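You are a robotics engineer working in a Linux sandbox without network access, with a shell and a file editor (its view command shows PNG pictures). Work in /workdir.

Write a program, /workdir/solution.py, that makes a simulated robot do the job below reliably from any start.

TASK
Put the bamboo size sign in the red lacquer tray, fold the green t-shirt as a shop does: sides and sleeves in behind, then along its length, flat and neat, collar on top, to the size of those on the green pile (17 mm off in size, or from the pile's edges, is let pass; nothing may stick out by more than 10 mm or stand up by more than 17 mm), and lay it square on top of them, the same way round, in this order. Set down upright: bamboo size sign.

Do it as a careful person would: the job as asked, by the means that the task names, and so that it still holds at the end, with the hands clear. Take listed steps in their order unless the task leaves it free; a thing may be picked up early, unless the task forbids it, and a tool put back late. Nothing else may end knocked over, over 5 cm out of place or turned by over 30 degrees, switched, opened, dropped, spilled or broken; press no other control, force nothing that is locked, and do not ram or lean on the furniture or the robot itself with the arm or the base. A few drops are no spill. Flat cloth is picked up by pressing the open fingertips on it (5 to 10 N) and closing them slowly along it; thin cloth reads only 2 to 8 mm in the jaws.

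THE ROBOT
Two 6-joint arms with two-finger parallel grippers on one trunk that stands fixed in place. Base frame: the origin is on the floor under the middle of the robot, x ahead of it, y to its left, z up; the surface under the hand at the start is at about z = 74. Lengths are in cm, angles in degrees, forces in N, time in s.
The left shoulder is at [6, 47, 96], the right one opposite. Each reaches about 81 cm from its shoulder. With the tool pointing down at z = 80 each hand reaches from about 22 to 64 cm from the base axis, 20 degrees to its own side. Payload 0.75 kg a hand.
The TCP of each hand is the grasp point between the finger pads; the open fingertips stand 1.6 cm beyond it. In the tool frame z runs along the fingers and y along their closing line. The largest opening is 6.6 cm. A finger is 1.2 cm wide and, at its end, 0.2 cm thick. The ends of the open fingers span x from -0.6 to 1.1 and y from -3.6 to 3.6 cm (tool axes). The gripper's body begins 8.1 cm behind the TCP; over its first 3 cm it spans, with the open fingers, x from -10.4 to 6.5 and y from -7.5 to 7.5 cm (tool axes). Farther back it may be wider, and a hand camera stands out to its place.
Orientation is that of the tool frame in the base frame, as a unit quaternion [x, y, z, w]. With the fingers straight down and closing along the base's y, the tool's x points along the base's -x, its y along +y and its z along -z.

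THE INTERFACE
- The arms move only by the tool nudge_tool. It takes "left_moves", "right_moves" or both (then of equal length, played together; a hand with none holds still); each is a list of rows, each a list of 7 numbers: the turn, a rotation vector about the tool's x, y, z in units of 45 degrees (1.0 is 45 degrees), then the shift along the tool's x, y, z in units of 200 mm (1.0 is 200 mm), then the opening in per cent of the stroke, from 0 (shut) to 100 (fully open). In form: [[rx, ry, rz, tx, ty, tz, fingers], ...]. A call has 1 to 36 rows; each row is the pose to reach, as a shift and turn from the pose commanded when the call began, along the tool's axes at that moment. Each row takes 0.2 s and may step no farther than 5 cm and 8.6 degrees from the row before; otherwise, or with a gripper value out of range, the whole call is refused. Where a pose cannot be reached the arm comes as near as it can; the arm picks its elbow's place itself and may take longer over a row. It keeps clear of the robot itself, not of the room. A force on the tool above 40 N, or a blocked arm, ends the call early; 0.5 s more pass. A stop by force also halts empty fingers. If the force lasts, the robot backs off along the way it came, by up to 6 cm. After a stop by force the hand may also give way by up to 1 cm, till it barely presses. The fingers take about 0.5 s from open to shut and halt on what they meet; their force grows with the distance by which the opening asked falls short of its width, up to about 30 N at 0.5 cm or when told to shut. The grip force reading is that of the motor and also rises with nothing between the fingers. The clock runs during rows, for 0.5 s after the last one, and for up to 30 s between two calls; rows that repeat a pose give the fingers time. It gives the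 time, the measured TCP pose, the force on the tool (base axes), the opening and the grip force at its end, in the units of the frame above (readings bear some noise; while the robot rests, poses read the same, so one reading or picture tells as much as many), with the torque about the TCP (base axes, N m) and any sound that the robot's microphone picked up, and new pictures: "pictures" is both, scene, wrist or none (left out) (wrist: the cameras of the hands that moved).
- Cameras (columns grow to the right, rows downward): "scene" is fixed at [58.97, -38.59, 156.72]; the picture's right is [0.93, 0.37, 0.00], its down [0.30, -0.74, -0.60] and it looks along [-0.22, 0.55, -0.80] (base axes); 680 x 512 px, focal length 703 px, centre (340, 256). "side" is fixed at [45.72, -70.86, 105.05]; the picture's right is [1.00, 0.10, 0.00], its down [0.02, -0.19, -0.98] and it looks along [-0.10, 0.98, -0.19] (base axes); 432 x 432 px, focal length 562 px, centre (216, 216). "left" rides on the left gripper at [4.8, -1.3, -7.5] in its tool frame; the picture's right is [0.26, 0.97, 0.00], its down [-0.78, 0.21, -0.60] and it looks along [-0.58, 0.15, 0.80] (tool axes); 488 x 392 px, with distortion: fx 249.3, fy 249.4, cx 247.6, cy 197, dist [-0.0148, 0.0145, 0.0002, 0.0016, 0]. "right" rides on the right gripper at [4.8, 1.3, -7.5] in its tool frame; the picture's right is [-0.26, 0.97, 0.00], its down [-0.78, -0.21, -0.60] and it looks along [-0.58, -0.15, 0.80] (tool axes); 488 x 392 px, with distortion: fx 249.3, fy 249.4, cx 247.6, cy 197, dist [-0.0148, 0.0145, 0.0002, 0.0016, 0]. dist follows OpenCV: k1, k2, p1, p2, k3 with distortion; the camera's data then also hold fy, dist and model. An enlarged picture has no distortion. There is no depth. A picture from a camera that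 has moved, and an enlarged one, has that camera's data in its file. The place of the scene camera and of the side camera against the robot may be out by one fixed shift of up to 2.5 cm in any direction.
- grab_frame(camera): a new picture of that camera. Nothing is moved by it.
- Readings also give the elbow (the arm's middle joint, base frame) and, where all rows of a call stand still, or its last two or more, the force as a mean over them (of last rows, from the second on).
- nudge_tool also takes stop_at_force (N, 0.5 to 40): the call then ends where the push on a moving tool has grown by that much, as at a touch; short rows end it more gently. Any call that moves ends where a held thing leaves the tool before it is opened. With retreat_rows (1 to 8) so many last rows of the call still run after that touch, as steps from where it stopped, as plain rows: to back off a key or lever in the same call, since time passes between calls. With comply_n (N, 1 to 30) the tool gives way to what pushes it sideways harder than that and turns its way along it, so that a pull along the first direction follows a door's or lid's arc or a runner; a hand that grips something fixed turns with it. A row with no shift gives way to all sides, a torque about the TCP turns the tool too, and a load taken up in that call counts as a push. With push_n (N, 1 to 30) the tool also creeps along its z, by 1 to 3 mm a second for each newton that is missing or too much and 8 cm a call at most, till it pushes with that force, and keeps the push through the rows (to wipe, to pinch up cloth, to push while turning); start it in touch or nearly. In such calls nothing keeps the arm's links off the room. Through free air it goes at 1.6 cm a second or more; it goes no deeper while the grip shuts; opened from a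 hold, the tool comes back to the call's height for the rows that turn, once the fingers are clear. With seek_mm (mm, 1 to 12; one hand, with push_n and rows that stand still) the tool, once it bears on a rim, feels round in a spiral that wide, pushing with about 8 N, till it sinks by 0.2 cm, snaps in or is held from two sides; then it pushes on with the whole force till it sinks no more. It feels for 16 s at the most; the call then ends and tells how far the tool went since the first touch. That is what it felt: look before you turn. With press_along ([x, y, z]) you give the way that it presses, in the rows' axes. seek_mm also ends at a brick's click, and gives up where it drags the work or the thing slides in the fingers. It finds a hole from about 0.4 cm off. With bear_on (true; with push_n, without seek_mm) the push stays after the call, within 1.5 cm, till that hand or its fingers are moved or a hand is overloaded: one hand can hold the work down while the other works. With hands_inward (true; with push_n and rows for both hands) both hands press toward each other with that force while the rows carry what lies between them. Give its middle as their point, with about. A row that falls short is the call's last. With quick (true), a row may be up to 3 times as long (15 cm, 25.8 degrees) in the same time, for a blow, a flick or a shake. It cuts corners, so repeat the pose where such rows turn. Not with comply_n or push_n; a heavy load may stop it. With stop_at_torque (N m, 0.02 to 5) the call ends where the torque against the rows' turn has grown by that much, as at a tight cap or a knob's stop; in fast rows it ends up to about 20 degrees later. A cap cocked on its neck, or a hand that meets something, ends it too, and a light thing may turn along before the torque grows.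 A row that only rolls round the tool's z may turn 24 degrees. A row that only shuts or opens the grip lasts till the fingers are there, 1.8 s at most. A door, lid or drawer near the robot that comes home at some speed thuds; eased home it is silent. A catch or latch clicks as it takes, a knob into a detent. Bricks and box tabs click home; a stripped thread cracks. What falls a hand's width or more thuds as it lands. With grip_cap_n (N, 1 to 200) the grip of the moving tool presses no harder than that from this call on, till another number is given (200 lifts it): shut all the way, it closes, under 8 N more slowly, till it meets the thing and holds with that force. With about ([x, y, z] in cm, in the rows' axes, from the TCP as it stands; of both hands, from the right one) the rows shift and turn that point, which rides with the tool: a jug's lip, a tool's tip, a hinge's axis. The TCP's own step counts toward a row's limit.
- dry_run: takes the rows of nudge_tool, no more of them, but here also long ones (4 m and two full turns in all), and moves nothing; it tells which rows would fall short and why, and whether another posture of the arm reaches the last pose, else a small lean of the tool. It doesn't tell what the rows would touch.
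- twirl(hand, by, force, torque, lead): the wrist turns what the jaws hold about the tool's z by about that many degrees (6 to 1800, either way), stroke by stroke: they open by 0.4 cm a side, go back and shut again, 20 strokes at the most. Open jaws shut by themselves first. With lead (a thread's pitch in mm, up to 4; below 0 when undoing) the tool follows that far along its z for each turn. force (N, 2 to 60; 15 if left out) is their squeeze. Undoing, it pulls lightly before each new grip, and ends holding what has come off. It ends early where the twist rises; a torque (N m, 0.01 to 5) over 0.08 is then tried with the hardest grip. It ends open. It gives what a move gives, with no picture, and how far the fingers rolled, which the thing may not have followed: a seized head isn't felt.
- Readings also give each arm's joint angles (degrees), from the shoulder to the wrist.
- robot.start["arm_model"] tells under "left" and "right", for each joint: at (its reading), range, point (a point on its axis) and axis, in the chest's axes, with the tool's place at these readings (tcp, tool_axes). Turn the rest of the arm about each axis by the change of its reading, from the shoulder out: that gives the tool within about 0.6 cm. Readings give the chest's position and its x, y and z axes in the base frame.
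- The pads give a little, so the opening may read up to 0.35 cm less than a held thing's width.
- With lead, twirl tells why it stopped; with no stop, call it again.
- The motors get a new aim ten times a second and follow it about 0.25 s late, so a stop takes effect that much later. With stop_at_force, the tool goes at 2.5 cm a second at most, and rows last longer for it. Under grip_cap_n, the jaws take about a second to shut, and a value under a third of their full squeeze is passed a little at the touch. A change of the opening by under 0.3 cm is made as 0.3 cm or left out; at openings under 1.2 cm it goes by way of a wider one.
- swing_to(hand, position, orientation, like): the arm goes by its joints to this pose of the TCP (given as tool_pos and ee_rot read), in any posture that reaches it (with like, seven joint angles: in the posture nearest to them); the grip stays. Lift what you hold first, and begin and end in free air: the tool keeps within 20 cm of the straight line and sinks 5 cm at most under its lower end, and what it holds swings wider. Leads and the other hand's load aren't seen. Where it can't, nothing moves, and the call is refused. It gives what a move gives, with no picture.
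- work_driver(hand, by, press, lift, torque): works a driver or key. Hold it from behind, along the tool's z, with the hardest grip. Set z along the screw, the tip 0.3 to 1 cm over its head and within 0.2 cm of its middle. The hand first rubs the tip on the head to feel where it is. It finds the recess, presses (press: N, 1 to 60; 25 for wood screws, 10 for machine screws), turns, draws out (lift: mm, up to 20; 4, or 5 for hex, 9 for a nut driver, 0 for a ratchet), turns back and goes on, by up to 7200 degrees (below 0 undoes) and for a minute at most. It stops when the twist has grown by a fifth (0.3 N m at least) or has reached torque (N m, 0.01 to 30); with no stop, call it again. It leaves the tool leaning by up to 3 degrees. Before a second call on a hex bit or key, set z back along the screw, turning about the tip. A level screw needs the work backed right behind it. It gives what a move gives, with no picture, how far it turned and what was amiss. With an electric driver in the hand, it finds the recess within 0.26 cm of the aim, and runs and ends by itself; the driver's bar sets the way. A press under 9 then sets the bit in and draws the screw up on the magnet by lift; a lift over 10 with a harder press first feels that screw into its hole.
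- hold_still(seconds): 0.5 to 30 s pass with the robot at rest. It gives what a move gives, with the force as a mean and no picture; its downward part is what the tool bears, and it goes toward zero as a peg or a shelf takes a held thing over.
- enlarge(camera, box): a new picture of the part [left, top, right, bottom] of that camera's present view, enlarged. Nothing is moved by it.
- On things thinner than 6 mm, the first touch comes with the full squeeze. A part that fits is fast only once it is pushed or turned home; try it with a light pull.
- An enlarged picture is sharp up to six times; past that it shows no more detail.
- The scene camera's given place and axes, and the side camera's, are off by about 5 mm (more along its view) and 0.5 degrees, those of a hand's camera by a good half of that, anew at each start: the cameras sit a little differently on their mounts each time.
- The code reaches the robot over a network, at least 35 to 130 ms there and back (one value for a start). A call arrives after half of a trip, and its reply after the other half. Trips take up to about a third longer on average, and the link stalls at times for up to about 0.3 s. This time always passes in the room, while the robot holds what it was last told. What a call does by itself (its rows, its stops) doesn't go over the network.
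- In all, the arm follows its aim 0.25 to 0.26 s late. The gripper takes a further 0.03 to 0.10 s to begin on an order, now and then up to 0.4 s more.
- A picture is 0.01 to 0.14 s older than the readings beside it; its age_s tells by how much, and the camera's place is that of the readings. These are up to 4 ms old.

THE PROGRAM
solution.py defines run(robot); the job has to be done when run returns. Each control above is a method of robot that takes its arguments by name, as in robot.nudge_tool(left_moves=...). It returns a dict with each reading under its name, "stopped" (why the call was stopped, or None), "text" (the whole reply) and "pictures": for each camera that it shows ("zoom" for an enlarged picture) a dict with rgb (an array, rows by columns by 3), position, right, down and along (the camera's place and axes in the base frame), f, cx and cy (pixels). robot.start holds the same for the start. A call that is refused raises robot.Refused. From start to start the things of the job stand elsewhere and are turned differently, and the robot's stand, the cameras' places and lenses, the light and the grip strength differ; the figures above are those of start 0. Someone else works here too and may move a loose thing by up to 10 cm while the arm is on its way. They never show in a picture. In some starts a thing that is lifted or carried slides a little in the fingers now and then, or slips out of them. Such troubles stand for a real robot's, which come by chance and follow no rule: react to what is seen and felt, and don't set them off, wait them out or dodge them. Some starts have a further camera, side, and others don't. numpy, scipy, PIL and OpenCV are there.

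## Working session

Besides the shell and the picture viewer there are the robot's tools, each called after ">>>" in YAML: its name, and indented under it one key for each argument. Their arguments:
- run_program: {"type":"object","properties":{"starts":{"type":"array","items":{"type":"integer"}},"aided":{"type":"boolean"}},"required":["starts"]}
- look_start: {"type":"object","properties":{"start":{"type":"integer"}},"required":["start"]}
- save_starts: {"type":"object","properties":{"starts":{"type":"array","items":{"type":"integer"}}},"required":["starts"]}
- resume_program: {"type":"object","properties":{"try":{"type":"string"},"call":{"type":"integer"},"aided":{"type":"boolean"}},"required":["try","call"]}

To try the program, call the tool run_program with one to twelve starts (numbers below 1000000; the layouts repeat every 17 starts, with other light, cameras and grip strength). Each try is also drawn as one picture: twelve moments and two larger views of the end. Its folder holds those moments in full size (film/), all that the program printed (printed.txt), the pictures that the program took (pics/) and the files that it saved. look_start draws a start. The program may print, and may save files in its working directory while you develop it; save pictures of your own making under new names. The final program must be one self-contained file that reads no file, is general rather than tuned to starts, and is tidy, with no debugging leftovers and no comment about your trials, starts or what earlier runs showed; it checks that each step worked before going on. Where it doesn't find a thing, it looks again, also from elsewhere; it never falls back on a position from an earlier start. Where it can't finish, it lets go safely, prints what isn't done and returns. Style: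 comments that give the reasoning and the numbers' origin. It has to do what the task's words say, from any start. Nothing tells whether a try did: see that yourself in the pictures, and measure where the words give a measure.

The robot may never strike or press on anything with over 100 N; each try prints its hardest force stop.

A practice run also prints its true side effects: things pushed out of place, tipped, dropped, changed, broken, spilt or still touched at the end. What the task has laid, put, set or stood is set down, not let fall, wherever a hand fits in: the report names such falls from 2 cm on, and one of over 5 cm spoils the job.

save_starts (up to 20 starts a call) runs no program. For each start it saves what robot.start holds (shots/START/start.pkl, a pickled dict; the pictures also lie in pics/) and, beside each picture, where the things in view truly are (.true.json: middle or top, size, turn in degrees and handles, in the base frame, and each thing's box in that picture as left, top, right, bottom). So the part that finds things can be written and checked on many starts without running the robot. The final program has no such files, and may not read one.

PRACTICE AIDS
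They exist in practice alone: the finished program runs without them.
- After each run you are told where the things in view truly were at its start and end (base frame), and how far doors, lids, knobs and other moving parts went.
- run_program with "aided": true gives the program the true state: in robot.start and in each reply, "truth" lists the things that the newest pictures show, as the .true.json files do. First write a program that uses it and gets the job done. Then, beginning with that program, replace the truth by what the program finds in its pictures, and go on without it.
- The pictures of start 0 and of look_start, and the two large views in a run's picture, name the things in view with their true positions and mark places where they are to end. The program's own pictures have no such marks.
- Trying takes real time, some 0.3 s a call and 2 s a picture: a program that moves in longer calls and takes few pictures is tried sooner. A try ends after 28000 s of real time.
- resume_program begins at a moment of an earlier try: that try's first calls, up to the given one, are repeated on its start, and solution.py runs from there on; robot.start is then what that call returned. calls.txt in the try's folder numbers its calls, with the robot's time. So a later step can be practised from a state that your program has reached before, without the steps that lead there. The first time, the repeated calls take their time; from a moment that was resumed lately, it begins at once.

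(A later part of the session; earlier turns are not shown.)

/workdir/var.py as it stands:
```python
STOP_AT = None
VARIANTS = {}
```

```bash
cd /workdir && ls && wc -l p0_head.py p1_vis.py p2_arm.py p3_job.py dev.py var.py && cat p3_job.py | sed -n 1,420p
```

```text
apex.pkl
build.sh
c1.py
c2.py
c3.py
chain.py
dev.py
e5.py
e6.py
e7.py
ed.py
ends.py
fin.py
kin.py
lib0.py
lib1.py
lib2.py
mock.py
old
p0_head.py
p1_vis.py
p2_arm.py
p3_job.py
pics
pk.py
rl.py
runs
sheet.py
shots
shut.pkl
solution.py
start0
sv.py
t10.py
t11.py
t12.py
t13.py
t14.py
t15.py
t16.py
t17.py
t18.py
t19.py
t20.py
t21.py
t22.py
t23.py
t24.py
t25.py
t26.py
t27.py
t28.py
t29.py
t3.py
t30.py
t31.py
t32.py
t5.py
t6.py
t7.py
t8.py
t9.py
tops.py
v
var.py
vis.py
who.py
   80 p0_head.py
  340 p1_vis.py
  123 p2_arm.py
  680 p3_job.py
   43 dev.py
    2 var.py
 1268 total
# ---------------------------------------------------------------- the job

# From the first poses the two hand cameras together see the pile, the tray and all the work.
LOOKOUT = {"left": (vec(31, 39, 116), down(-90)), "right": (vec(40, -37, 114), down(78))}
SECOND_LOOKOUT = {"left": (vec(32, 30, 112), down(0)), "right": (vec(30, -14, 112), down(0))}

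# By how many cm and degrees a camera is truly off its reading.
HAND_ERROR = (0.6, 2.5)
SCENE_ERROR = (1.3, 0.5)
KNOWN_ERROR = (0.05, 0.1)  # once it has been fitted at that very pose
MOVED_ERROR = (0.6, 1.8)   # once it has been fitted at another pose,
LASTING = vec(0, 0, 0, 0.3, 0.3, 0.8)  # where this share of its error stays: mostly the wrist's roll

LEAST_MATCH = 0.4          # a thing matches its own outline by 0.6 to 0.9
CLOSE = (1.2, 0.6, 0.3, 0.2)  # scales for a fit that begins within 2 cm

LAYER = 0.4                # thickness of the cloth
NECK = 43.8                # from the hem to the back of the neck
STRIP_WIDTH = FOLDED_WIDTH - 0.7  # between the fold lines; the folds bulge by the rest
HEM_WIDTH = STRIP_WIDTH - 1.7     # the hem half is narrower, so that it stays hidden

# Two hands side by side on an edge that runs across. They lean, to keep their bodies apart.
HEM_TURNS = {"left": lean(32, -90) @ down(90), "right": lean(32, 90) @ down(-90)}
CREASE_TURNS = {"left": lean(17, -90) @ down(-90), "right": lean(23, 90) @ down(-90)}
P = dict(hem_more=1.2, sleeve_more=-0.7, sleeve_z=2.4, hem_z=1.7, land=4.3, gain=0.8, back=12)


def abreast(turns, half, offsets, origin, yaw, path):
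    """Poses for both hands, `half` to each side of a path of (along `yaw`, up, lean) from `origin`."""
    return {hand: [(origin + about(UP, yaw) @ vec(along, side * half, up) + offsets[hand],
                    about(UP, yaw) @ lean(angle, 0) @ turns[hand]) for along, up, angle in path]
            for hand, side in SIDES.items()}


def far_edge(outline, frame, turns, half):
    """Two grips (point, outward bearing, hand's turn) on the end that lies behind the frame's origin."""
    end, ahead = side_of(outline, frame, 180, -7, 7), wrap(frame.yaw - 180)
    return {hand: (frame.point(-np.interp(-side * half, (-7, 7), end), -side * half), ahead, about(UP, ahead) @ turns[hand])
            for hand, side in SIDES.items()}


class Job:
    def __init__(self, robot):
        self.robot, self.arms = robot, Arms(robot)
        self.grey, self.errors, self.views = {}, {}, {}
        self.shirt, self.tray, self.sign = flat_shirt(), tray_shape(), sign_shape(PILE_TOP)
        self.pile = [folded_shirt(PILE_TOP), folded_shirt(PILE_TOP - 2.1)]
        self.middle = None  # x of the table's middle
        self.collar = None  # outline of the strip's collar end, with its origin at the neck
        self.home = None    # the pile's own place
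        self.trail = {}     # the poses that what is held has come through
        self.tries = 0

    def attempt(self, step):
        for self.tries in range(3):
            try:
                return step()
            except Missed as miss:
                print(f"Trying again: {miss}.")
                note('MISSED', str(miss))
                self.put_back()
                self.look()
        self.tries += 1
        return step()

    def put_back(self):
        """Take what is held back the way it came, let go of it and lift the hands."""
        arms, trail, self.trail = self.arms, self.trail, {}
        if trail:
            arms.reach({hand: way[::-1] for hand, way in trail.items()}, speed=10)
        low = [hand for hand in HANDS if arms.tip(hand)[2] < TABLE + 15]
        if low:
            arms.move({hand: [(None, None, max(arms.opening[hand], arms.width(hand) + 2.5))] for hand in low})
            arms.shift(dict.fromkeys(low, 9 * UP))

    # ------------------------------------------------------------ looking

    def view(self, camera, at_lookout=False):
        picture = self.robot.grab_frame(camera=camera)["pictures"][camera]
        grey = self.grey.setdefault(camera, table_colour(picture))
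        pivot = self.arms.tip(camera) if camera in HANDS else vec(*picture["position"])
        if camera not in self.errors:
            return View(picture, grey, pivot, HAND_ERROR if camera in HANDS else SCENE_ERROR)
        if at_lookout or camera not in HANDS:
            return View(picture, grey, pivot, KNOWN_ERROR, self.errors[camera])
        return View(picture, grey, pivot, MOVED_ERROR, LASTING * self.errors[camera])

    def look(self):
        arms = self.arms
        if apart(arms.tip("left"), arms.tip("right")) < 20:  # part before turning, or the hands' bodies meet
            arms.shift({hand: vec(0, 11 * side, 12) for hand, side in SIDES.items()}, speed=30, quick=True)
        arms.travel({hand: [(*LOOKOUT[hand], STROKE)] for hand in HANDS}, hold=2)
        for hand in HANDS:
            if np.linalg.norm(arms.tip(hand) - LOOKOUT[hand][0]) > 1.8:  # more than sag and friction
                arms.settle(hand, *LOOKOUT[hand])
        self.views = {camera: self.view(camera, at_lookout=True) for camera in CAMERAS}

    def seen_by(self, cameras):
        return [self.views[camera] for camera in cameras]

    def find(self, name, shape, yaws, cameras=("left", "scene"), step=0.5):
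        """Set the shape on the thing. If the last pictures don't show it, look from elsewhere."""
        match = search(self.seen_by(cameras), shape, yaws, step)
        note('find', name, match, shape.pose)
        if match < LEAST_MATCH:
            self.arms.travel({hand: [SECOND_LOOKOUT[hand]] for hand in HANDS}, hold=2)
            match = search([self.view(camera) for camera in cameras], shape, yaws, step)
            self.look()
        expect(match >= LEAST_MATCH, f"the {name} can't be found")

    def cloth(self, low, high):
        return cloth_outline(self.seen_by(HANDS), self.pile, TABLE + low, TABLE + high)

    def survey(self):
        """Find everything, and fit the cameras to it: the known outlines show how each is off."""
        self.look()
        self.find("t-shirt", self.shirt, range(-40, 41, 5), CAMERAS, step=1)
        self.find("green pile", self.pile[0], range(-30, 31, 6))
        self.find("tray", self.tray, range(-180, 0, 10))
        self.pile[1].pose = self.pile[0].pose + (1, -0.7, -2)  # the lower shirt juts out by about this
        seen = adjust(self.seen_by(CAMERAS), [self.shirt, self.tray, *self.pile])
        note('seen', seen)
        expect(seen[0] > 0.5, "the t-shirt doesn't lie flat", Missed)
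        for camera, view in self.views.items():
            view.expected, view.spread = view.error.copy(), np.repeat(KNOWN_ERROR, 3)
            self.errors[camera] = view.expected
        note('errors', *self.errors.values())
        note('poses', self.shirt.pose, self.tray.pose, *(p.pose for p in self.pile))
        # The pile's middle is 16 cm from the front of a table that is 55 cm deep.
        self.middle = self.pile[0].pose[0] + 11.2

    def hand_error(self, hand, shapes):
        """Where the fingertips truly are against the shapes, less where they are read."""
        view = self.view(hand)
        adjust([view], [], shapes, CLOSE)
        note('hand error', hand, view.error, [view.strays(shapes)], len(view.trace("green")[0]))
        # If a fresh look has just shown the same, it is only the cloth's bulges that don't fit.
        expect(view.strays(shapes) < 0.85 or self.tries > 0, "the t-shirt has been moved", Missed)
        return at(view.error, 0)

    # ------------------------------------------------------------ holding

    def check_grip(self, hands, least, most):
        arms = self.arms
        expect(all(least < arms.width(hand) < most for hand in hands), "the jaws haven't got it", Missed)
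        self.trail = {hand: [arms.pose(hand)] for hand in hands}

    def carry(self, ways, speed=12, exact=False, hold=0):
        """Carry what is held through (tip, turn) poses; `exact` makes up for the arms' present lag."""
        arms = self.arms
        if exact:
            lags = np.array([arms.lag(hand) for hand in ways])
            note('lag', *lags)
            lags[:, 1] = lags[:, 1].mean()  # the rest is the pull of the cloth between the hands
            ways = {hand: [(tip + lag, turn) for tip, turn in ways[hand]] for hand, lag in zip(ways, lags)}
        for _ in range(3):
            lead, way = next(iter(ways.items()))
            passed = len(way)
            if not arms.reach(ways, speed=speed, hold=hold):
                # Cloth that settles in the jaws may stop a call; a pose out of reach is left out.
                nearest = np.argmin([np.linalg.norm(tip - arms.tip(lead)) for tip, _ in way])
                passed = nearest if arms.readings["stopped"] else nearest + 1
            for hand in ways:
                self.trail[hand] += ways[hand][:passed]
            expect(all(arms.width(hand) > 0.08 for hand in ways), "it has slipped out of the jaws", Missed)
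            if passed == len(way):
                return
            ways = {hand: ways[hand][passed:] for hand in ways}
        raise Missed("the arms can't go that way")

    def let_go(self, wipes, opening=2.4):
        """Open, and leave along the cloth, so that the trailing finger lays the held bit flat."""
        self.trail = {}
        self.arms.move({hand: [(None, None, opening)] for hand in wipes})
        snap('side')
        self.arms.shift(wipes, speed=12)
        self.arms.shift(dict.fromkeys(wipes, vec(0.7, 0, 7)))  # a rising arm trails 0.7 cm toward the robot

    # ------------------------------------------------------------ the sign

    def find_sign(self):
        """Find the sign, on the pile or lower down. Returns whether it is in the tray."""
        views = self.seen_by(CAMERAS)
        for foot in (PILE_TOP, TABLE + TRAY_FLOOR):
            self.sign = sign_shape(foot)
            self.find("sign", self.sign, range(-180, 0, 10))
            if all(abs(self.pile[0].local(self.sign.pose)) < (FOLDED_LENGTH / 2, FOLDED_WIDTH / 2)):
                break
        fallen = sign_shape(foot, SIGN_HEIGHT, SIGN_THICKNESS)
        fallen.pose = self.sign.pose.copy()
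        misfits = []
        for shape in (self.sign, fallen):
            adjust(views, [shape])
            misfits.append(np.mean([view.strays([shape]) for view in views]))
        note('sign', foot, self.sign.pose, misfits, self.tray.local(self.sign.pose))
        expect(misfits[0] <= misfits[1], "the sign has fallen over")
        return all(abs(self.tray.local(self.sign.pose)) < ((TRAY_LENGTH - SIGN_LENGTH) / 2, (TRAY_WIDTH - SIGN_THICKNESS) / 2))

    def plan_placing(self, angles=(20, 30, 40)):
        """The lean of the grip on the sign, and the sign's yaw and place in the tray.

        The hand leans in the sign's own plane, which keeps the pads flat on it, brings a far
        tray within reach and keeps the hand's body off the wall behind it."""
        tray = self.tray
        yaw = wrap(tray.yaw + 90, 180) - 90
        # The wall is 28 cm behind the table's middle, and in any case behind the tray.
        behind = max((tray.points @ tray.axes().T)[:, 0].max() + tray.pose[0], self.middle + 25)
        choices = []
        for angle in angles:
            for twist in (0, 10, -10, 20, -20):
                for nearer in (0, 0.6, 1.2):
                    place = tray.point(z=TABLE + 3) - nearer * heading(yaw + 90)
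                    turn = lean(angle, yaw + twist) @ down(yaw + twist)
                    body = (place - 9.7 * turn[:, 2])[0] + 7.5 * abs(turn[0, 1])
                    trouble = max(1.5 - spare_reach("left", place, turn), 0) + max(body - behind, 0)
                    choices.append((10 * trouble + nearer + abs(twist) / 12 + angle / 30, angle, yaw + twist, place))
        return min(choices, key=lambda choice: choice[0])[1:]

    def take_sign(self, angle):
        """Grip the sign a little under its middle and lift it; returns the grip's height over its foot."""
        arms, sign = self.arms, self.sign
        foot, yaw = sign.levels[0], wrap(sign.yaw + 90, 180) - 90
        above = sign.point(z=PILE_TOP + 10.2) - 3.5 * heading(yaw)
        arms.travel({"left": [(above, lean(angle, yaw) @ down(yaw), STROKE)]}, hold=2)
        view = self.view("left")
        seen = adjust([view], [sign], self.pile, drift=(0.5, 0.5, 3))[0]
        note('sign near', seen, sign.pose, view.error)
        expect(seen > 0.6 and np.linalg.norm(view.error[:3]) < 1.5, "the sign has been moved", Missed)
        grip = sign.point(z=foot + 2.2) + 0.5 * heading(yaw) - at(view.error, 0)
        for height in (4.5, 0):
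            arms.move({"left": [(grip + height * UP + arms.lag("left"),)]})
        arms.move({"left": [(None, None, 0)]}, hold=2)
        self.check_grip(["left"], SIGN_THICKNESS - 0.6, SIGN_THICKNESS + 0.4)
        tip, turn = arms.tip("left"), arms.aim["left"][1]
        self.carry({"left": [(tip + (PILE_TOP - foot + 2.8) * UP, turn)]})
        return tip[2] - foot

    def place_sign(self, angle, held):
        arms, tray = self.arms, self.tray

        def pose(foot, error=0):
            _, yaw, place = self.plan_placing([angle])
            return at(place, foot + held) + 0.5 * heading(yaw) - error, lean(angle, yaw) @ down(yaw)

        for _ in range(3):
            self.carry({"left": [pose(PILE_TOP + 2.3)]}, hold=1)
            views = [self.view("left"), self.view("right", at_lookout=True), self.view("scene")]
            before = tray.pose.copy()
            seen = adjust(views, [tray], scales=CLOSE, drift=(1, 1, 3))[0]
            note('tray', seen, tray.pose, views[0].error, held)
            if seen < 0.6:
                expect(search(views, tray, range(-180, 0, 10)) > LEAST_MATCH, "the tray has been moved", Missed)
            elif apart(tray.pose, before) < 1.5:
                break
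        else:
            raise Missed("the tray can't be made out")
        self.carry({"left": [pose(TABLE + TRAY_FLOOR + height, at(views[0].error, 0)) for height in (4, 1.3)]}, speed=8)
        arms.shift({"left": -1.3 * UP}, rows=4, hold=2, push_n=2)
        self.trail = {}
        arms.move({"left": [(None, None, 5.5)]})
        arms.shift({"left": 9 * UP})

    def move_sign(self):
        if self.tries:
            self.find_tray()
        if not self.find_sign():
            angle = self.plan_placing()[0]
            self.place_sign(angle, self.take_sign(angle))
            self.look()
            self.find_tray()
            expect(self.find_sign(), "the sign doesn't stand in the tray", Missed)

    def find_tray(self):
        if adjust(self.seen_by(CAMERAS), [self.tray], scales=CLOSE, drift=(1, 1, 3))[0] < 0.7:
            self.find("tray", self.tray, range(-180, 0, 10))
            adjust(self.seen_by(CAMERAS), [self.tray])

    # ------------------------------------------------------------ handling cloth

    def hover(self, grips, opening, outline, height=2.5):
        """Bring the hands over their grips (tip, turn), and fit their cameras to the cloth's outline.
        Returns for each hand what has to be added to a true place to get its reading."""
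        arms = self.arms
        grips = {hand: arms.within_reach(hand, *grip) for hand, grip in grips.items()}
        arms.travel({hand: [(tip + (height + 7) * UP, turn, opening)] for hand, (tip, turn) in grips.items()})
        arms.move({hand: [(tip + height * UP, turn)] for hand, (tip, turn) in grips.items()}, hold=1)
        expect(all(apart(arms.tip(hand), grips[hand][0]) < 3 for hand in grips), "the t-shirt is out of reach")
        return {hand: -self.hand_error(hand, [outline, *self.pile]) for hand in grips}

    def press(self, tips, force):
        """From a hover, go over the places `tips` (as read) and press down."""
        arms = self.arms
        # The last 1.2 cm are crept along the fingers, which may lean.
        fingers = {hand: arms.aim[hand][1][:, 2] for hand in tips}
        steps = {hand: at(tip - arms.tip(hand) + 1.2 * fingers[hand] / fingers[hand][2], -1.8) for hand, tip in tips.items()}
        arms.shift(steps, rows=2, hold=3 + force, push_n=force)

    def shut(self, ways, force, rows):
        self.arms.move(ways, rows=rows, push_n=force)
        self.arms.move({hand: [(None, None, 0)] for hand in ways})  # gives the jaws time

    def pinch(self, grips, outline):
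        """Pinch up a ridge of the flat shirt. Its front and back together read 0.27 to 0.42 cm
        in the jaws, the front alone 0.2."""
        arms = self.arms
        offsets, empty = self.hover(grips, 3.6, outline), HANDS
        for opening, force in ((3.6, 7), (4.0, 8), (4.4, 9), (4.4, 10)):
            if force > 7:
                arms.move({hand: [(None, None, opening)] for hand in empty})
                arms.shift(dict.fromkeys(empty, 3.5 * UP))
            self.press({hand: grips[hand][0] + offsets[hand] for hand in empty}, force)
            self.shut({hand: [(arms.aim[hand][0] - 0.1 * UP, None, 0)] for hand in empty}, force, rows=5)
            empty = [hand for hand in HANDS if arms.width(hand) <= 0.25]
            if not empty:
                break
        self.check_grip(HANDS, 0.25 if self.tries < 2 else 0.12, 1.5)

    def clamp(self, edges, outline, depth, step, most, thickness=LAYER, force=4):
        """Take edges (point, outward bearing, hand's turn) flat between the pads.

        One fingertip presses on the cloth `depth` inside the edge and stays there. The other
        slides in along the table and turns the edge up; the hand leans, by `most` degrees at most,
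        to keep that one lower by `step`. Unlike a pinched ridge, this leaves no doubled cloth."""
        arms = self.arms
        opening = min(depth + 2.2, STROKE)

        def pose(hand, share):
            point, out, turn = edges[hand]
            half = opening * (1 - share) / 2
            angle = min(np.arctan2(step, 2 * half), np.radians(most))
            tip = at(point + (half * np.cos(angle) - depth) * heading(out), TABLE + half * np.sin(angle))
            return arms.within_reach(hand, tip, lean(np.degrees(angle), out + 180) @ turn)

        grips = {hand: pose(hand, 0) for hand in edges}
        offsets = self.hover(grips, opening, outline, height=2.3 + thickness / 2)
        self.press({hand: grips[hand][0] + offsets[hand] for hand in edges}, force)
        ways = {hand: [] for hand in edges}
        for hand, way in ways.items():
            # The arm trails its aim by half a centimetre.
            start = arms.aim[hand][0] - grips[hand][0] - 0.5 * heading(edges[hand][1])
            for share in np.arange(1, 7) / 6:
                tip, turn = pose(hand, share)
                way.append((start + tip, turn, opening * (1 - share)))
        self.shut(ways, force, rows=1)
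        snap(*edges)
        return offsets

    def slide(self, touches, yaws, centre, stages, thickness):
        """Turn and shift the cloth on the table with the shut fingertips pressed on it.

        `stages` lists the turn so far and where `centre` then is; the hands end at `yaws`."""
        arms, whole = self.arms, stages[-1][0]
        self.hover({hand: (touches[hand] + thickness * UP, down(yaws[hand] - whole)) for hand in HANDS},
                   0, self.cloth(0.3, 0.8 * thickness), height=2)
        self.press(touches, 3)
        between = (touches["left"] + touches["right"]) / 2
        ways = {}
        for hand, touch in touches.items():
            # The hands aim 0.8 cm farther apart each, or their lag would push up a wrinkle.
            arm = touch - centre + 0.8 * heading(bearing(touch - between))
            ways[hand] = [(at(place + about(UP, angle) @ arm, arms.aim[hand][0][2]), down(yaws[hand] - whole + angle))
                          for angle, place in stages]
        arms.reach(ways, rows=2, push_n=3)
        arms.shift(dict.fromkeys(HANDS, 6 * UP), speed=20)
        self.look()

    # ------------------------------------------------------------ folding

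    def find_shirt(self):
        self.find("t-shirt", self.shirt, range(-40, 121, 5), HANDS, step=1)
        seen = adjust(self.seen_by(HANDS), [self.shirt], self.pile)[0]
        note('shirt', seen, self.shirt.pose)
        expect(seen > 0.4, "the t-shirt doesn't lie flat")

    def shirt_part(self, wanted):
        """Fit one part of the flat outline alone: a wrinkle elsewhere then doesn't matter."""
        part = self.shirt.part(wanted)
        lay_along(part, self.cloth(0.25, 0.25))
        seen = adjust(self.seen_by(HANDS), [part], self.pile, CLOSE, drift=(2, 2, 5))[0]
        note('part', part.pose, seen)
        expect(seen > 0.4, "the t-shirt doesn't lie flat")
        return part

    def turn_shirt(self):
        """Slide the flat shirt round till its collar points left."""
        self.find_shirt()
        shirt, middle = self.shirt, self.middle
        self.arms.wall = middle + 25.7  # unlike the sign, cloth doesn't mind a hand that leans more
        centre = shirt.point(NECK / 2 + 0.6)
        # The left hand takes the shoulder, or as near to it as it reaches with a small lean.
        along = next((a for a in range(36, 16, -1) if apart(shirt.point(a, 16), SHOULDER["left"]) < 71.5), 16)
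        touches = {"left": shirt.point(along, min(16, middle - 26)), "right": shirt.point(8, -10)}
        # The shirt first moves right, so that its sleeve passes the pile.
        aside = min(centre[1], -11.5)
        stages = [((90 - shirt.yaw) * s, vec(np.interp(s, (0, 0.25, 0.6, 1), (centre[0], middle, middle - 1, middle)),
                                             np.interp(s, (0, 0.13, 0.5, 1), (centre[1], aside, aside, -8)), TABLE))
                  for s in np.arange(1, 13) / 12]
        self.slide(touches, {"left": 20, "right": 110}, centre, stages, LAYER)
        self.find_shirt()
        expect(abs(shirt.yaw - 90) < 12 and apart(shirt.point(NECK / 2), stages[-1][1]) < 6,
               "the t-shirt hasn't followed the hands", Missed)

    def fold_first_side(self):
        """Lift the shirt by the near fold line and lay it on its face, away from the robot."""
        arms = self.arms
        if self.tries:
            self.find_shirt()
        top = self.shirt_part(lambda along, across: (along > 29) & (across > -8))
        hem = self.shirt_part(lambda along, across: (along < 9) & (across > -17))
        # The folded edge comes to lie 1.25 and 0.6 cm inside the pinches: the bend takes this much.
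        points = {"left": top.point(39, STRIP_WIDTH / 2 + 1.25), "right": hem.point(3.5, HEM_WIDTH / 2 + 0.6)}
        turns = {"left": down(top.yaw - 180), "right": down(hem.yaw)}
        self.pinch({hand: (points[hand] + LAYER * UP, turns[hand]) for hand in HANDS}, self.cloth(0.25, 0.25))
        # The hands aim 2.3 cm wider than they hold, which the soft arms turn into a light pull.
        ys = {"left": 11, "right": 11 - 2.3 - apart(arms.tip("left"), arms.tip("right"))}

        def pose(hand, x, height, angle=0):
            return vec(x, ys[hand], TABLE + height), lean(angle, 0) @ down(-90 * SIDES[hand])

        # The cloth hangs 36 cm. The way down keeps it taut, so that it is drawn flat as it lands.
```

```bash
cd /workdir && sed -n 420,690p p3_job.py
```

```text
        # The cloth hangs 36 cm. The way down keeps it taut, so that it is drawn flat as it lands.
        self.carry({hand: [(at(arms.aim[hand][0], TABLE + 4), down(-90 * SIDES[hand])), pose(hand, points[hand][0], 17),
                           pose(hand, 29, 32), pose(hand, 23.5, 39)] for hand in HANDS}, speed=18)
        path = ((25, 36), (31.5, 28.5), (39, 23.5), (47.5, 17, 2.5), (54.5, 9.5, 9.5), (58.5, 4, 13.5), (61, 1.5, 16))
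        self.carry({hand: [pose(hand, *place) for place in path] for hand in HANDS}, speed=14)
        self.trail = {}
        arms.move({hand: [(None, None, 2.4)] for hand in HANDS})
        snap('side')
        arms.reach({hand: [pose(hand, 63.5, 2.4, 32), pose(hand, 63, 9, 32)] for hand in HANDS}, speed=12)
        self.shirt.pose = vec(62 - STRIP_WIDTH / 2, ys["right"] - 3.2, 90)
        self.look()

    def fold_second_side(self):
        """Fold the near side over, by its cuff and its hem corner, to the pile's width."""
        sleeve = self.shirt_part(lambda along, across: across > 17)
        body = self.shirt_part(lambda along, across: (along < 23) & (across > 0))
        far = side_of(self.cloth(0.6, 1.1), body, -90, 1, 41)
        note('far', far)
        expect(all(abs(far - STRIP_WIDTH / 2) < 4.5), "the first side hasn't come to lie on its fold line")
        fold = [body.point(along, across) for along, across in zip((1, 41), vec(HEM_WIDTH, STRIP_WIDTH) - far)]
        axis = bearing(fold[1] - fold[0])
        over, depth = heading(axis - 90), 2.4
        # The cuff slants, so that hand is turned by 20 degrees; the fold mirrors this.
        edges = {"left": (sleeve.point(32.3, 25.15), sleeve.yaw + 110, down(sleeve.yaw - 160)),
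                 "right": (body.point(2.2, 16.55), body.yaw + 90, down(body.yaw))}
        offsets = self.clamp(edges, self.cloth(0.3, 0.4), depth, step=0.65, most=8)
        self.check_grip(HANDS, 0.1, 1.5)
        # How each hand ends: its lean, its height (the cuff lands on six layers, the hem on two),
        # and how far it goes beyond the grip's mirror image.
        endings = {"left": (35, P['sleeve_z'], P['sleeve_more']), "right": (45, P['hem_z'], P['hem_more'])}
        ways, wipes = {}, {}
        for hand, (point, out, turn) in edges.items():
            angle, height, more = endings[hand]
            start = point - depth * heading(out)
            radius = (fold[0] - start) @ over
            twist = -2 * wrap(out - axis - 90)
            # The arc is flattened to 0.6 of its radius, so that it doesn't lift the body.
            ways[hand] = [(start + offsets[hand] + over * (radius + more / 2) * (1 - np.cos(np.pi * s))
                           + UP * (0.6 * radius * np.sin(np.pi * s) + 0.8 + (height - 0.8) * s),
                           about(UP, twist * s) @ lean(8 - (8 + angle) * s, out + 180) @ turn) for s in np.arange(1, 9) / 8]
            wipes[hand] = 3.5 * heading(out + 180 + twist) + 0.3 * UP
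        self.carry({hand: way[:6] for hand, way in ways.items()}, speed=14)
        self.carry({hand: way[6:] for hand, way in ways.items()}, exact=True)
        note('ends', *(self.arms.tip(h) - ways[h][-1][0] for h in HANDS))
        self.let_go(wipes)
        self.look()
        snap('side')
        outline = self.find_strip()
        self.collar = outline.fixed_to(at(self.shirt.point(NECK), self.shirt.yaw)).part(
            lambda along, across: (abs(along + 2) < 7) & (abs(across) < 13))

    def find_strip(self):
        """Set the shirt's frame on the folded strip, and return its outline."""
        strip = Shape.polygon("green", [(a + NECK / 2, b) for a, b in rectangle(NECK, STRIP_WIDTH)], [TABLE + 0.6])
        self.find("t-shirt with its sides folded in", strip, range(70, 201, 5), HANDS, step=1)
        outline = self.cloth(0.4, 1.0)
        for _ in range(2):
            left, right = side_of(outline, strip, 90, 1, 41), side_of(outline, strip, -90, 1, 41)
            ends = [strip.point(along, across) for along, across in zip((1, 41), (left - right) / 2)]
            yaw = bearing(ends[1] - ends[0])
            hem = side_of(outline, strip, 180, -7, 7).mean()
            strip.pose = at(ends[0] - (1 + hem) * heading(yaw), strip.yaw + wrap(yaw - strip.yaw))
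        self.shirt.pose = strip.pose
        note('strip', strip.pose, left + right)
        expect(all(abs(left + right - (HEM_WIDTH, STRIP_WIDTH)) < 4), "the sides haven't folded to the pile's width")
        return outline

    def turn_strip(self):
        """Slide the strip round till it lies between the arms, its collar toward the robot and
        its hem, at x = 53.5, within reach of both."""
        self.find_strip()
        strip = self.shirt
        centre = strip.point(22.5)
        stages = [((180 - strip.yaw) * s, vec(np.interp(s, (0, 0.25, 0.5, 0.8, 1), np.minimum(centre[0], (99, 46.8, 44, 43, 31))),
                                              np.interp(s, (0, 0.4, 1), (centre[1], centre[1], -0.3)), TABLE))
                  for s in np.arange(1, 13) / 12]
        self.slide({"left": strip.point(27, 2), "right": strip.point(3, -3)}, {"left": 0, "right": 108}, centre, stages, 3 * LAYER)
        self.find_strip()
        expect(abs(strip.yaw - 180) < 10 and apart(strip.point(22.5), stages[-1][1]) < 5,
               "the t-shirt hasn't followed the hands", Missed)

    def fold_in_half(self):
        """Take the hem through both flaps, and turn the hem half over onto the sleeves."""
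        arms, strip, collar, half = self.arms, self.shirt, self.collar, 5.7
        outline = self.find_strip()
        offsets = self.clamp(far_edge(outline, strip, HEM_TURNS, half), outline, depth=3, step=0.4, most=15, thickness=2 * LAYER)
        self.check_grip(HANDS, 0.15, 2)

        def along(*path):
            return abreast(HEM_TURNS, half + 0.3, offsets, collar.point(), wrap(collar.yaw - 180), path)

        # The collar hangs over the table's edge. Lifting the hem away from the robot draws the
        # neck to x = 25.5; 40.8 cm of cloth lie between it and the hands.
        slack = strip.point()[0] - 25.5
        collar.pose = at(strip.point(slack), strip.yaw)
        self.carry(along((slack - 1.5, 5, 2), (32, 12.5, 11)))
        self.carry(along((34.6, 16, 15)), exact=True)
        pulled_to = np.mean([arms.tip(hand) - offsets[hand] for hand in HANDS], 0)
        self.carry(along((28, 19, 12), (21, 20.5, 12), (14.5, 16, 6)), hold=2)
        # The strip may have swung on the way. Before the crease forms, see where the collar is.
        views = [self.view(camera) for camera in CAMERAS]
        seen = adjust(views, [collar], self.pile, (2, *CLOSE), drift=(1.5, 2, 2.5))[0]
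        note('collar', seen, collar.pose, bearing(collar.point() - pulled_to) % 360, views[0].error, views[1].error, *offsets.values())
        collar.pose[2] = bearing(collar.point() - pulled_to) % 360
        offsets = dict.fromkeys(HANDS, -at(views[0].error + views[1].error, 0) / 2)
        self.carry(along((12.5, 16, 9), (7, 12, 8), (P['land'] + 1.3, 6.5, 5)), exact=True)
        snap('left', 'right', 'scene')
        self.carry(along((P['land'], 3.0, 3)), speed=6, exact=True)
        self.let_go(dict.fromkeys(HANDS, 2.8 * heading(collar.yaw) + 1.0 * UP))
        strip.pose = at(collar.point(-21.9), collar.yaw)
        self.look()
        snap('side')
        self.find_packet()

    def find_packet(self):
        """Set the shirt's frame on the middle of the crease, and return the packet's outline."""
        packet, outline = self.shirt, self.cloth(0.6, 2.0)
        for _ in range(2):
            left, right = side_of(outline, packet, 90, 2.5, 17.5), side_of(outline, packet, -90, 2.5, 17.5)
            crease = side_of(outline, packet, 180, -7, 7)
            slant = np.degrees((np.diff(left - right)[0] / 15 + np.diff(crease)[0] / 14) / 3)
            packet.pose = at(packet.point(-crease.mean(), (left - right)[0] / 2), packet.yaw + slant)
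        note('packet', packet.pose, left, right, crease, packet.local(self.collar.pose))
        expect(abs((left + right).mean() - FOLDED_WIDTH) < 3.5, "the hem half hasn't come to lie on the other")
        return outline

    # ------------------------------------------------------------ the pile

    def fit_pile(self, others=()):
        if self.tries:  # a push may have ended halfway
            top = self.pile[0].part()
            lay_along(top, cloth_outline(self.seen_by(CAMERAS), [], TABLE + 1, PILE_TOP - 0.6), reach=10, swing=12)
            for shirt in self.pile[::-1]:
                shirt.pose = shirt.pose + top.pose - self.pile[0].pose
        seen = adjust(self.seen_by(CAMERAS), self.pile, others, (1.5, 0.8, 0.4, 0.2), drift=(1.5, 1.5, 6))
        note('pile', seen, *(p.pose for p in self.pile))

    def push_pile(self, goal, bias, others=()):
        """Slide the whole pile sideways to the pose `goal`, with both open fingertips against its lowest
        shirt. Its side isn't straight, so the hand is turned by `bias` to keep it from turning."""
        arms, pile = self.arms, self.pile[0]
        if self.tries:
            self.fit_pile(others)
        step, across = at(goal - pile.pose, 0), pile.local(goal)[1]
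        if abs(across) < 1.8:
            return
        toward = pile.yaw + 90 * np.sign(across)
        # The push goes through the middle of the two shirts, and clear of the table.
        middle = (pile.point() + self.pile[1].point()) / 2
        slant = np.clip(pile.local(goal)[0] / abs(across), -0.4, 0.4)
        touch = at(middle - (heading(toward) + slant * heading(pile.yaw)) * FOLDED_WIDTH / 2, TABLE + 1.45)
        turn, back = lean(26, toward) @ down(toward), -2.5 * heading(toward)
        arms.travel({"left": [(touch + back + 12 * UP, turn, STROKE)]})
        arms.move({"left": [(touch + back + 2 * UP,)]})
        touch = touch + arms.lag("left")
        turn = about(UP, goal[2] - pile.yaw + bias - LASTING[5] * self.errors["left"][5]) @ turn
        arms.move({"left": [(touch + back,), (touch,), (touch + step, turn)]}, speed=5)
        arms.move({"left": [(touch + step + back,), (touch + step + back + 12 * UP,)]}, speed=20)
        for shirt in self.pile:
            shirt.pose = shirt.pose + step
        self.look()
        self.fit_pile(others)
        expect(abs(pile.local(goal)[1]) < 1.8, "the pile hasn't slid far enough", Missed)

    def fetch_pile(self):
        """Bring the pile to y = 22.5, where the right hand reaches it, and clear of the robot's body."""
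        if self.home is None:
            self.home = self.pile[0].pose.copy()
        packet = self.cloth(0.6, 2.0).part(lambda x, y: y < self.shirt.pose[1] + FOLDED_WIDTH / 2 + 2)
        self.push_pile(vec(max(self.home[0], 31.5), 22.5, self.home[2]), -2, [packet])

    def return_pile(self):
        if self.home is not None:
            self.push_pile(self.home, -4)
        snap('side')

    def lay_on_pile(self):
        """Lift the packet by both ends of its crease, and draw it onto the pile over the far edge."""
        arms, pile, packet, half, depth = self.arms, self.pile[0], self.shirt, 6.5, 4.2
        outline = self.find_packet()
        # The jaws take in 4.4 cm of the packet; the rest hangs. Places on the pile count from its far edge.
        hang, at_pile = FOLDED_LENGTH - 4.4, dict.fromkeys(HANDS, 0)

        def over_pile(*path):
            return abreast(CREASE_TURNS, half + 0.2, at_pile, pile.point(FOLDED_LENGTH / 2, 0, PILE_TOP), pile.yaw, path)

        # The packet will hide the pile, so the empty hands first see how they stand to it.
        at_pile = self.hover({hand: way[0] for hand, way in over_pile((-hang, 2, 0)).items()}, STROKE, outline)
        at_packet = self.clamp(far_edge(outline, packet, CREASE_TURNS, half), outline, depth,
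                               step=1.3, most=28, thickness=12 * LAYER, force=5)
        # Both halves together read 0.7 to 1 cm; the upper one alone would let the packet fall open.
        self.check_grip(HANDS, 0.55 if self.tries < 2 else 0.15, 2.5)
        lift = ((-0.5, 4, -20), (-2, 13, -5), (-2, 20, 0), (2, PILE_TOP - TABLE + hang + 4, 0))
        self.carry(abreast(CREASE_TURNS, half + 0.2, at_packet, packet.point(depth), wrap(packet.yaw - 180), lift), speed=10)
        # The packet dips behind the pile, whose edge combs the hem half flat under it. The hands then
        # circle that edge at 15 cm, so that the collar end still juts out where it is well seen.
        self.carry(over_pile((3.5, hang + 4, 0), (3, hang, 0)), speed=10)
        self.carry(over_pile((2.7, 15.1, 0)), speed=10, exact=True)
        ways = over_pile((-1, 15.3, 0), (-5.5, 14.4, 0), (-10.3, 11, 3), (-13.2, 7, 7))
        # While its upper arm has to rise, friction holds the right hand this much lower.
        ways["right"] = [(tip + rise * UP, turn) for (tip, turn), rise in zip(ways["right"], (1.5, 1.7, 1, 0))]
        self.carry({h: w[:2] for h, w in ways.items()}, speed=8, exact=True); snap('side', 'scene'); _l = {h: arms.aim[h][0] - ways[h][1][0] for h in HANDS}
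        self.carry({h: [(t + _l[h], r) for t, r in w[2:3]] for h, w in ways.items()}, speed=8); snap('side', 'scene')
        self.carry({h: [(t + _l[h], r) for t, r in w[3:]] for h, w in ways.items()}, speed=8)
        self.carry(over_pile((-14.3, 3.8, P['back'])), speed=8, exact=True, hold=1)
        snap('side', 'left', 'right')
        end = folded_shirt(PILE_TOP + 2).part(lambda along, across: along > 7.5)
        end.pose = at(pile.point(3.7), pile.yaw)
        seen = adjust([self.view("scene")], [end], self.pile, CLOSE, drift=(1, 1, 3))[0]
        beyond, aside = pile.local(end.point(10)) - (10, 0)
        note('end', seen, beyond, aside, end.yaw - pile.yaw)
        # The hands draw the packet the rest of the way, and turn it till its collar is in the middle.
        twist = np.clip(-P['gain'] * np.degrees(aside / hang), -7, 7)
        rest = np.clip(beyond, 1.7, 5.7) + 0.3
        self.carry(abreast(CREASE_TURNS, half + 0.2, at_pile, pile.point(FOLDED_LENGTH / 2 - 14.3, 0, PILE_TOP), pile.yaw + twist,
                           ((-1, 3.2, 6), (-rest, 2.2, -8))), speed=5, exact=True)
        snap('side', 'scene', 'left', 'right')
        self.let_go(dict.fromkeys(HANDS, -3.2 * heading(pile.yaw) + 0.6 * UP), opening=3)
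        snap('side', 'scene')
        # A light pat flattens the two corners that were held.
        arms.reach(over_pile((3.4 - FOLDED_LENGTH, 6, -5)))
        arms.shift(dict.fromkeys(HANDS, -3 * UP), 2, rows=3, hold=5, push_n=4)
        arms.shift(dict.fromkeys(HANDS, vec(0.7, 0, 7)), speed=8)
        snap('left', 'right')
        self.look()
        snap('side')

    def check_pile(self):
        """The shirt has to show the outline of a folded one, square on the pile."""
        pile, laid = self.pile[0], folded_shirt(PILE_TOP + 2.6)
        laid.pose = pile.pose.copy()
        seen = adjust(self.seen_by(CAMERAS), [laid], self.pile, (1.5, 0.8, 0.4, 0.3), drift=(2, 2, 6))[0]
        note('laid', seen, pile.local(laid.pose), laid.yaw - pile.yaw)
        self.pile.append(laid)
        expect(seen > 0.3 and apart(laid.pose, pile.pose) < 3, "the t-shirt doesn't lie square on the pile")


def run(robot):
    job = Job(robot)
    parts = {"put the sign in the tray": (job.survey, job.move_sign),
             "fold the t-shirt": (job.turn_shirt, job.fold_first_side, job.fold_second_side, job.turn_strip, job.fold_in_half),
             "lay the t-shirt square on the pile": (job.fetch_pile, job.lay_on_pile, job.check_pile)}
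    undone = list(parts)
    try:
        for part, steps in parts.items():
            for step in steps:
                stage(job, step.__name__)
                job.attempt(step)
            undone.remove(part)
    except (Failed, robot.Refused) as reason:
        print(f"Not done: {', '.join(undone)}; {reason}.")
        note('FAILED', str(reason))
        with contextlib.suppress(Failed, robot.Refused):
            job.put_back()
            job.look()
    try:
        stage(job, "return_pile")
        job.attempt(job.return_pile)
    except (Failed, robot.Refused) as reason:
        print(f"Not done: slide the pile back to its place; {reason}.")
        note('FAILED', str(reason))
```

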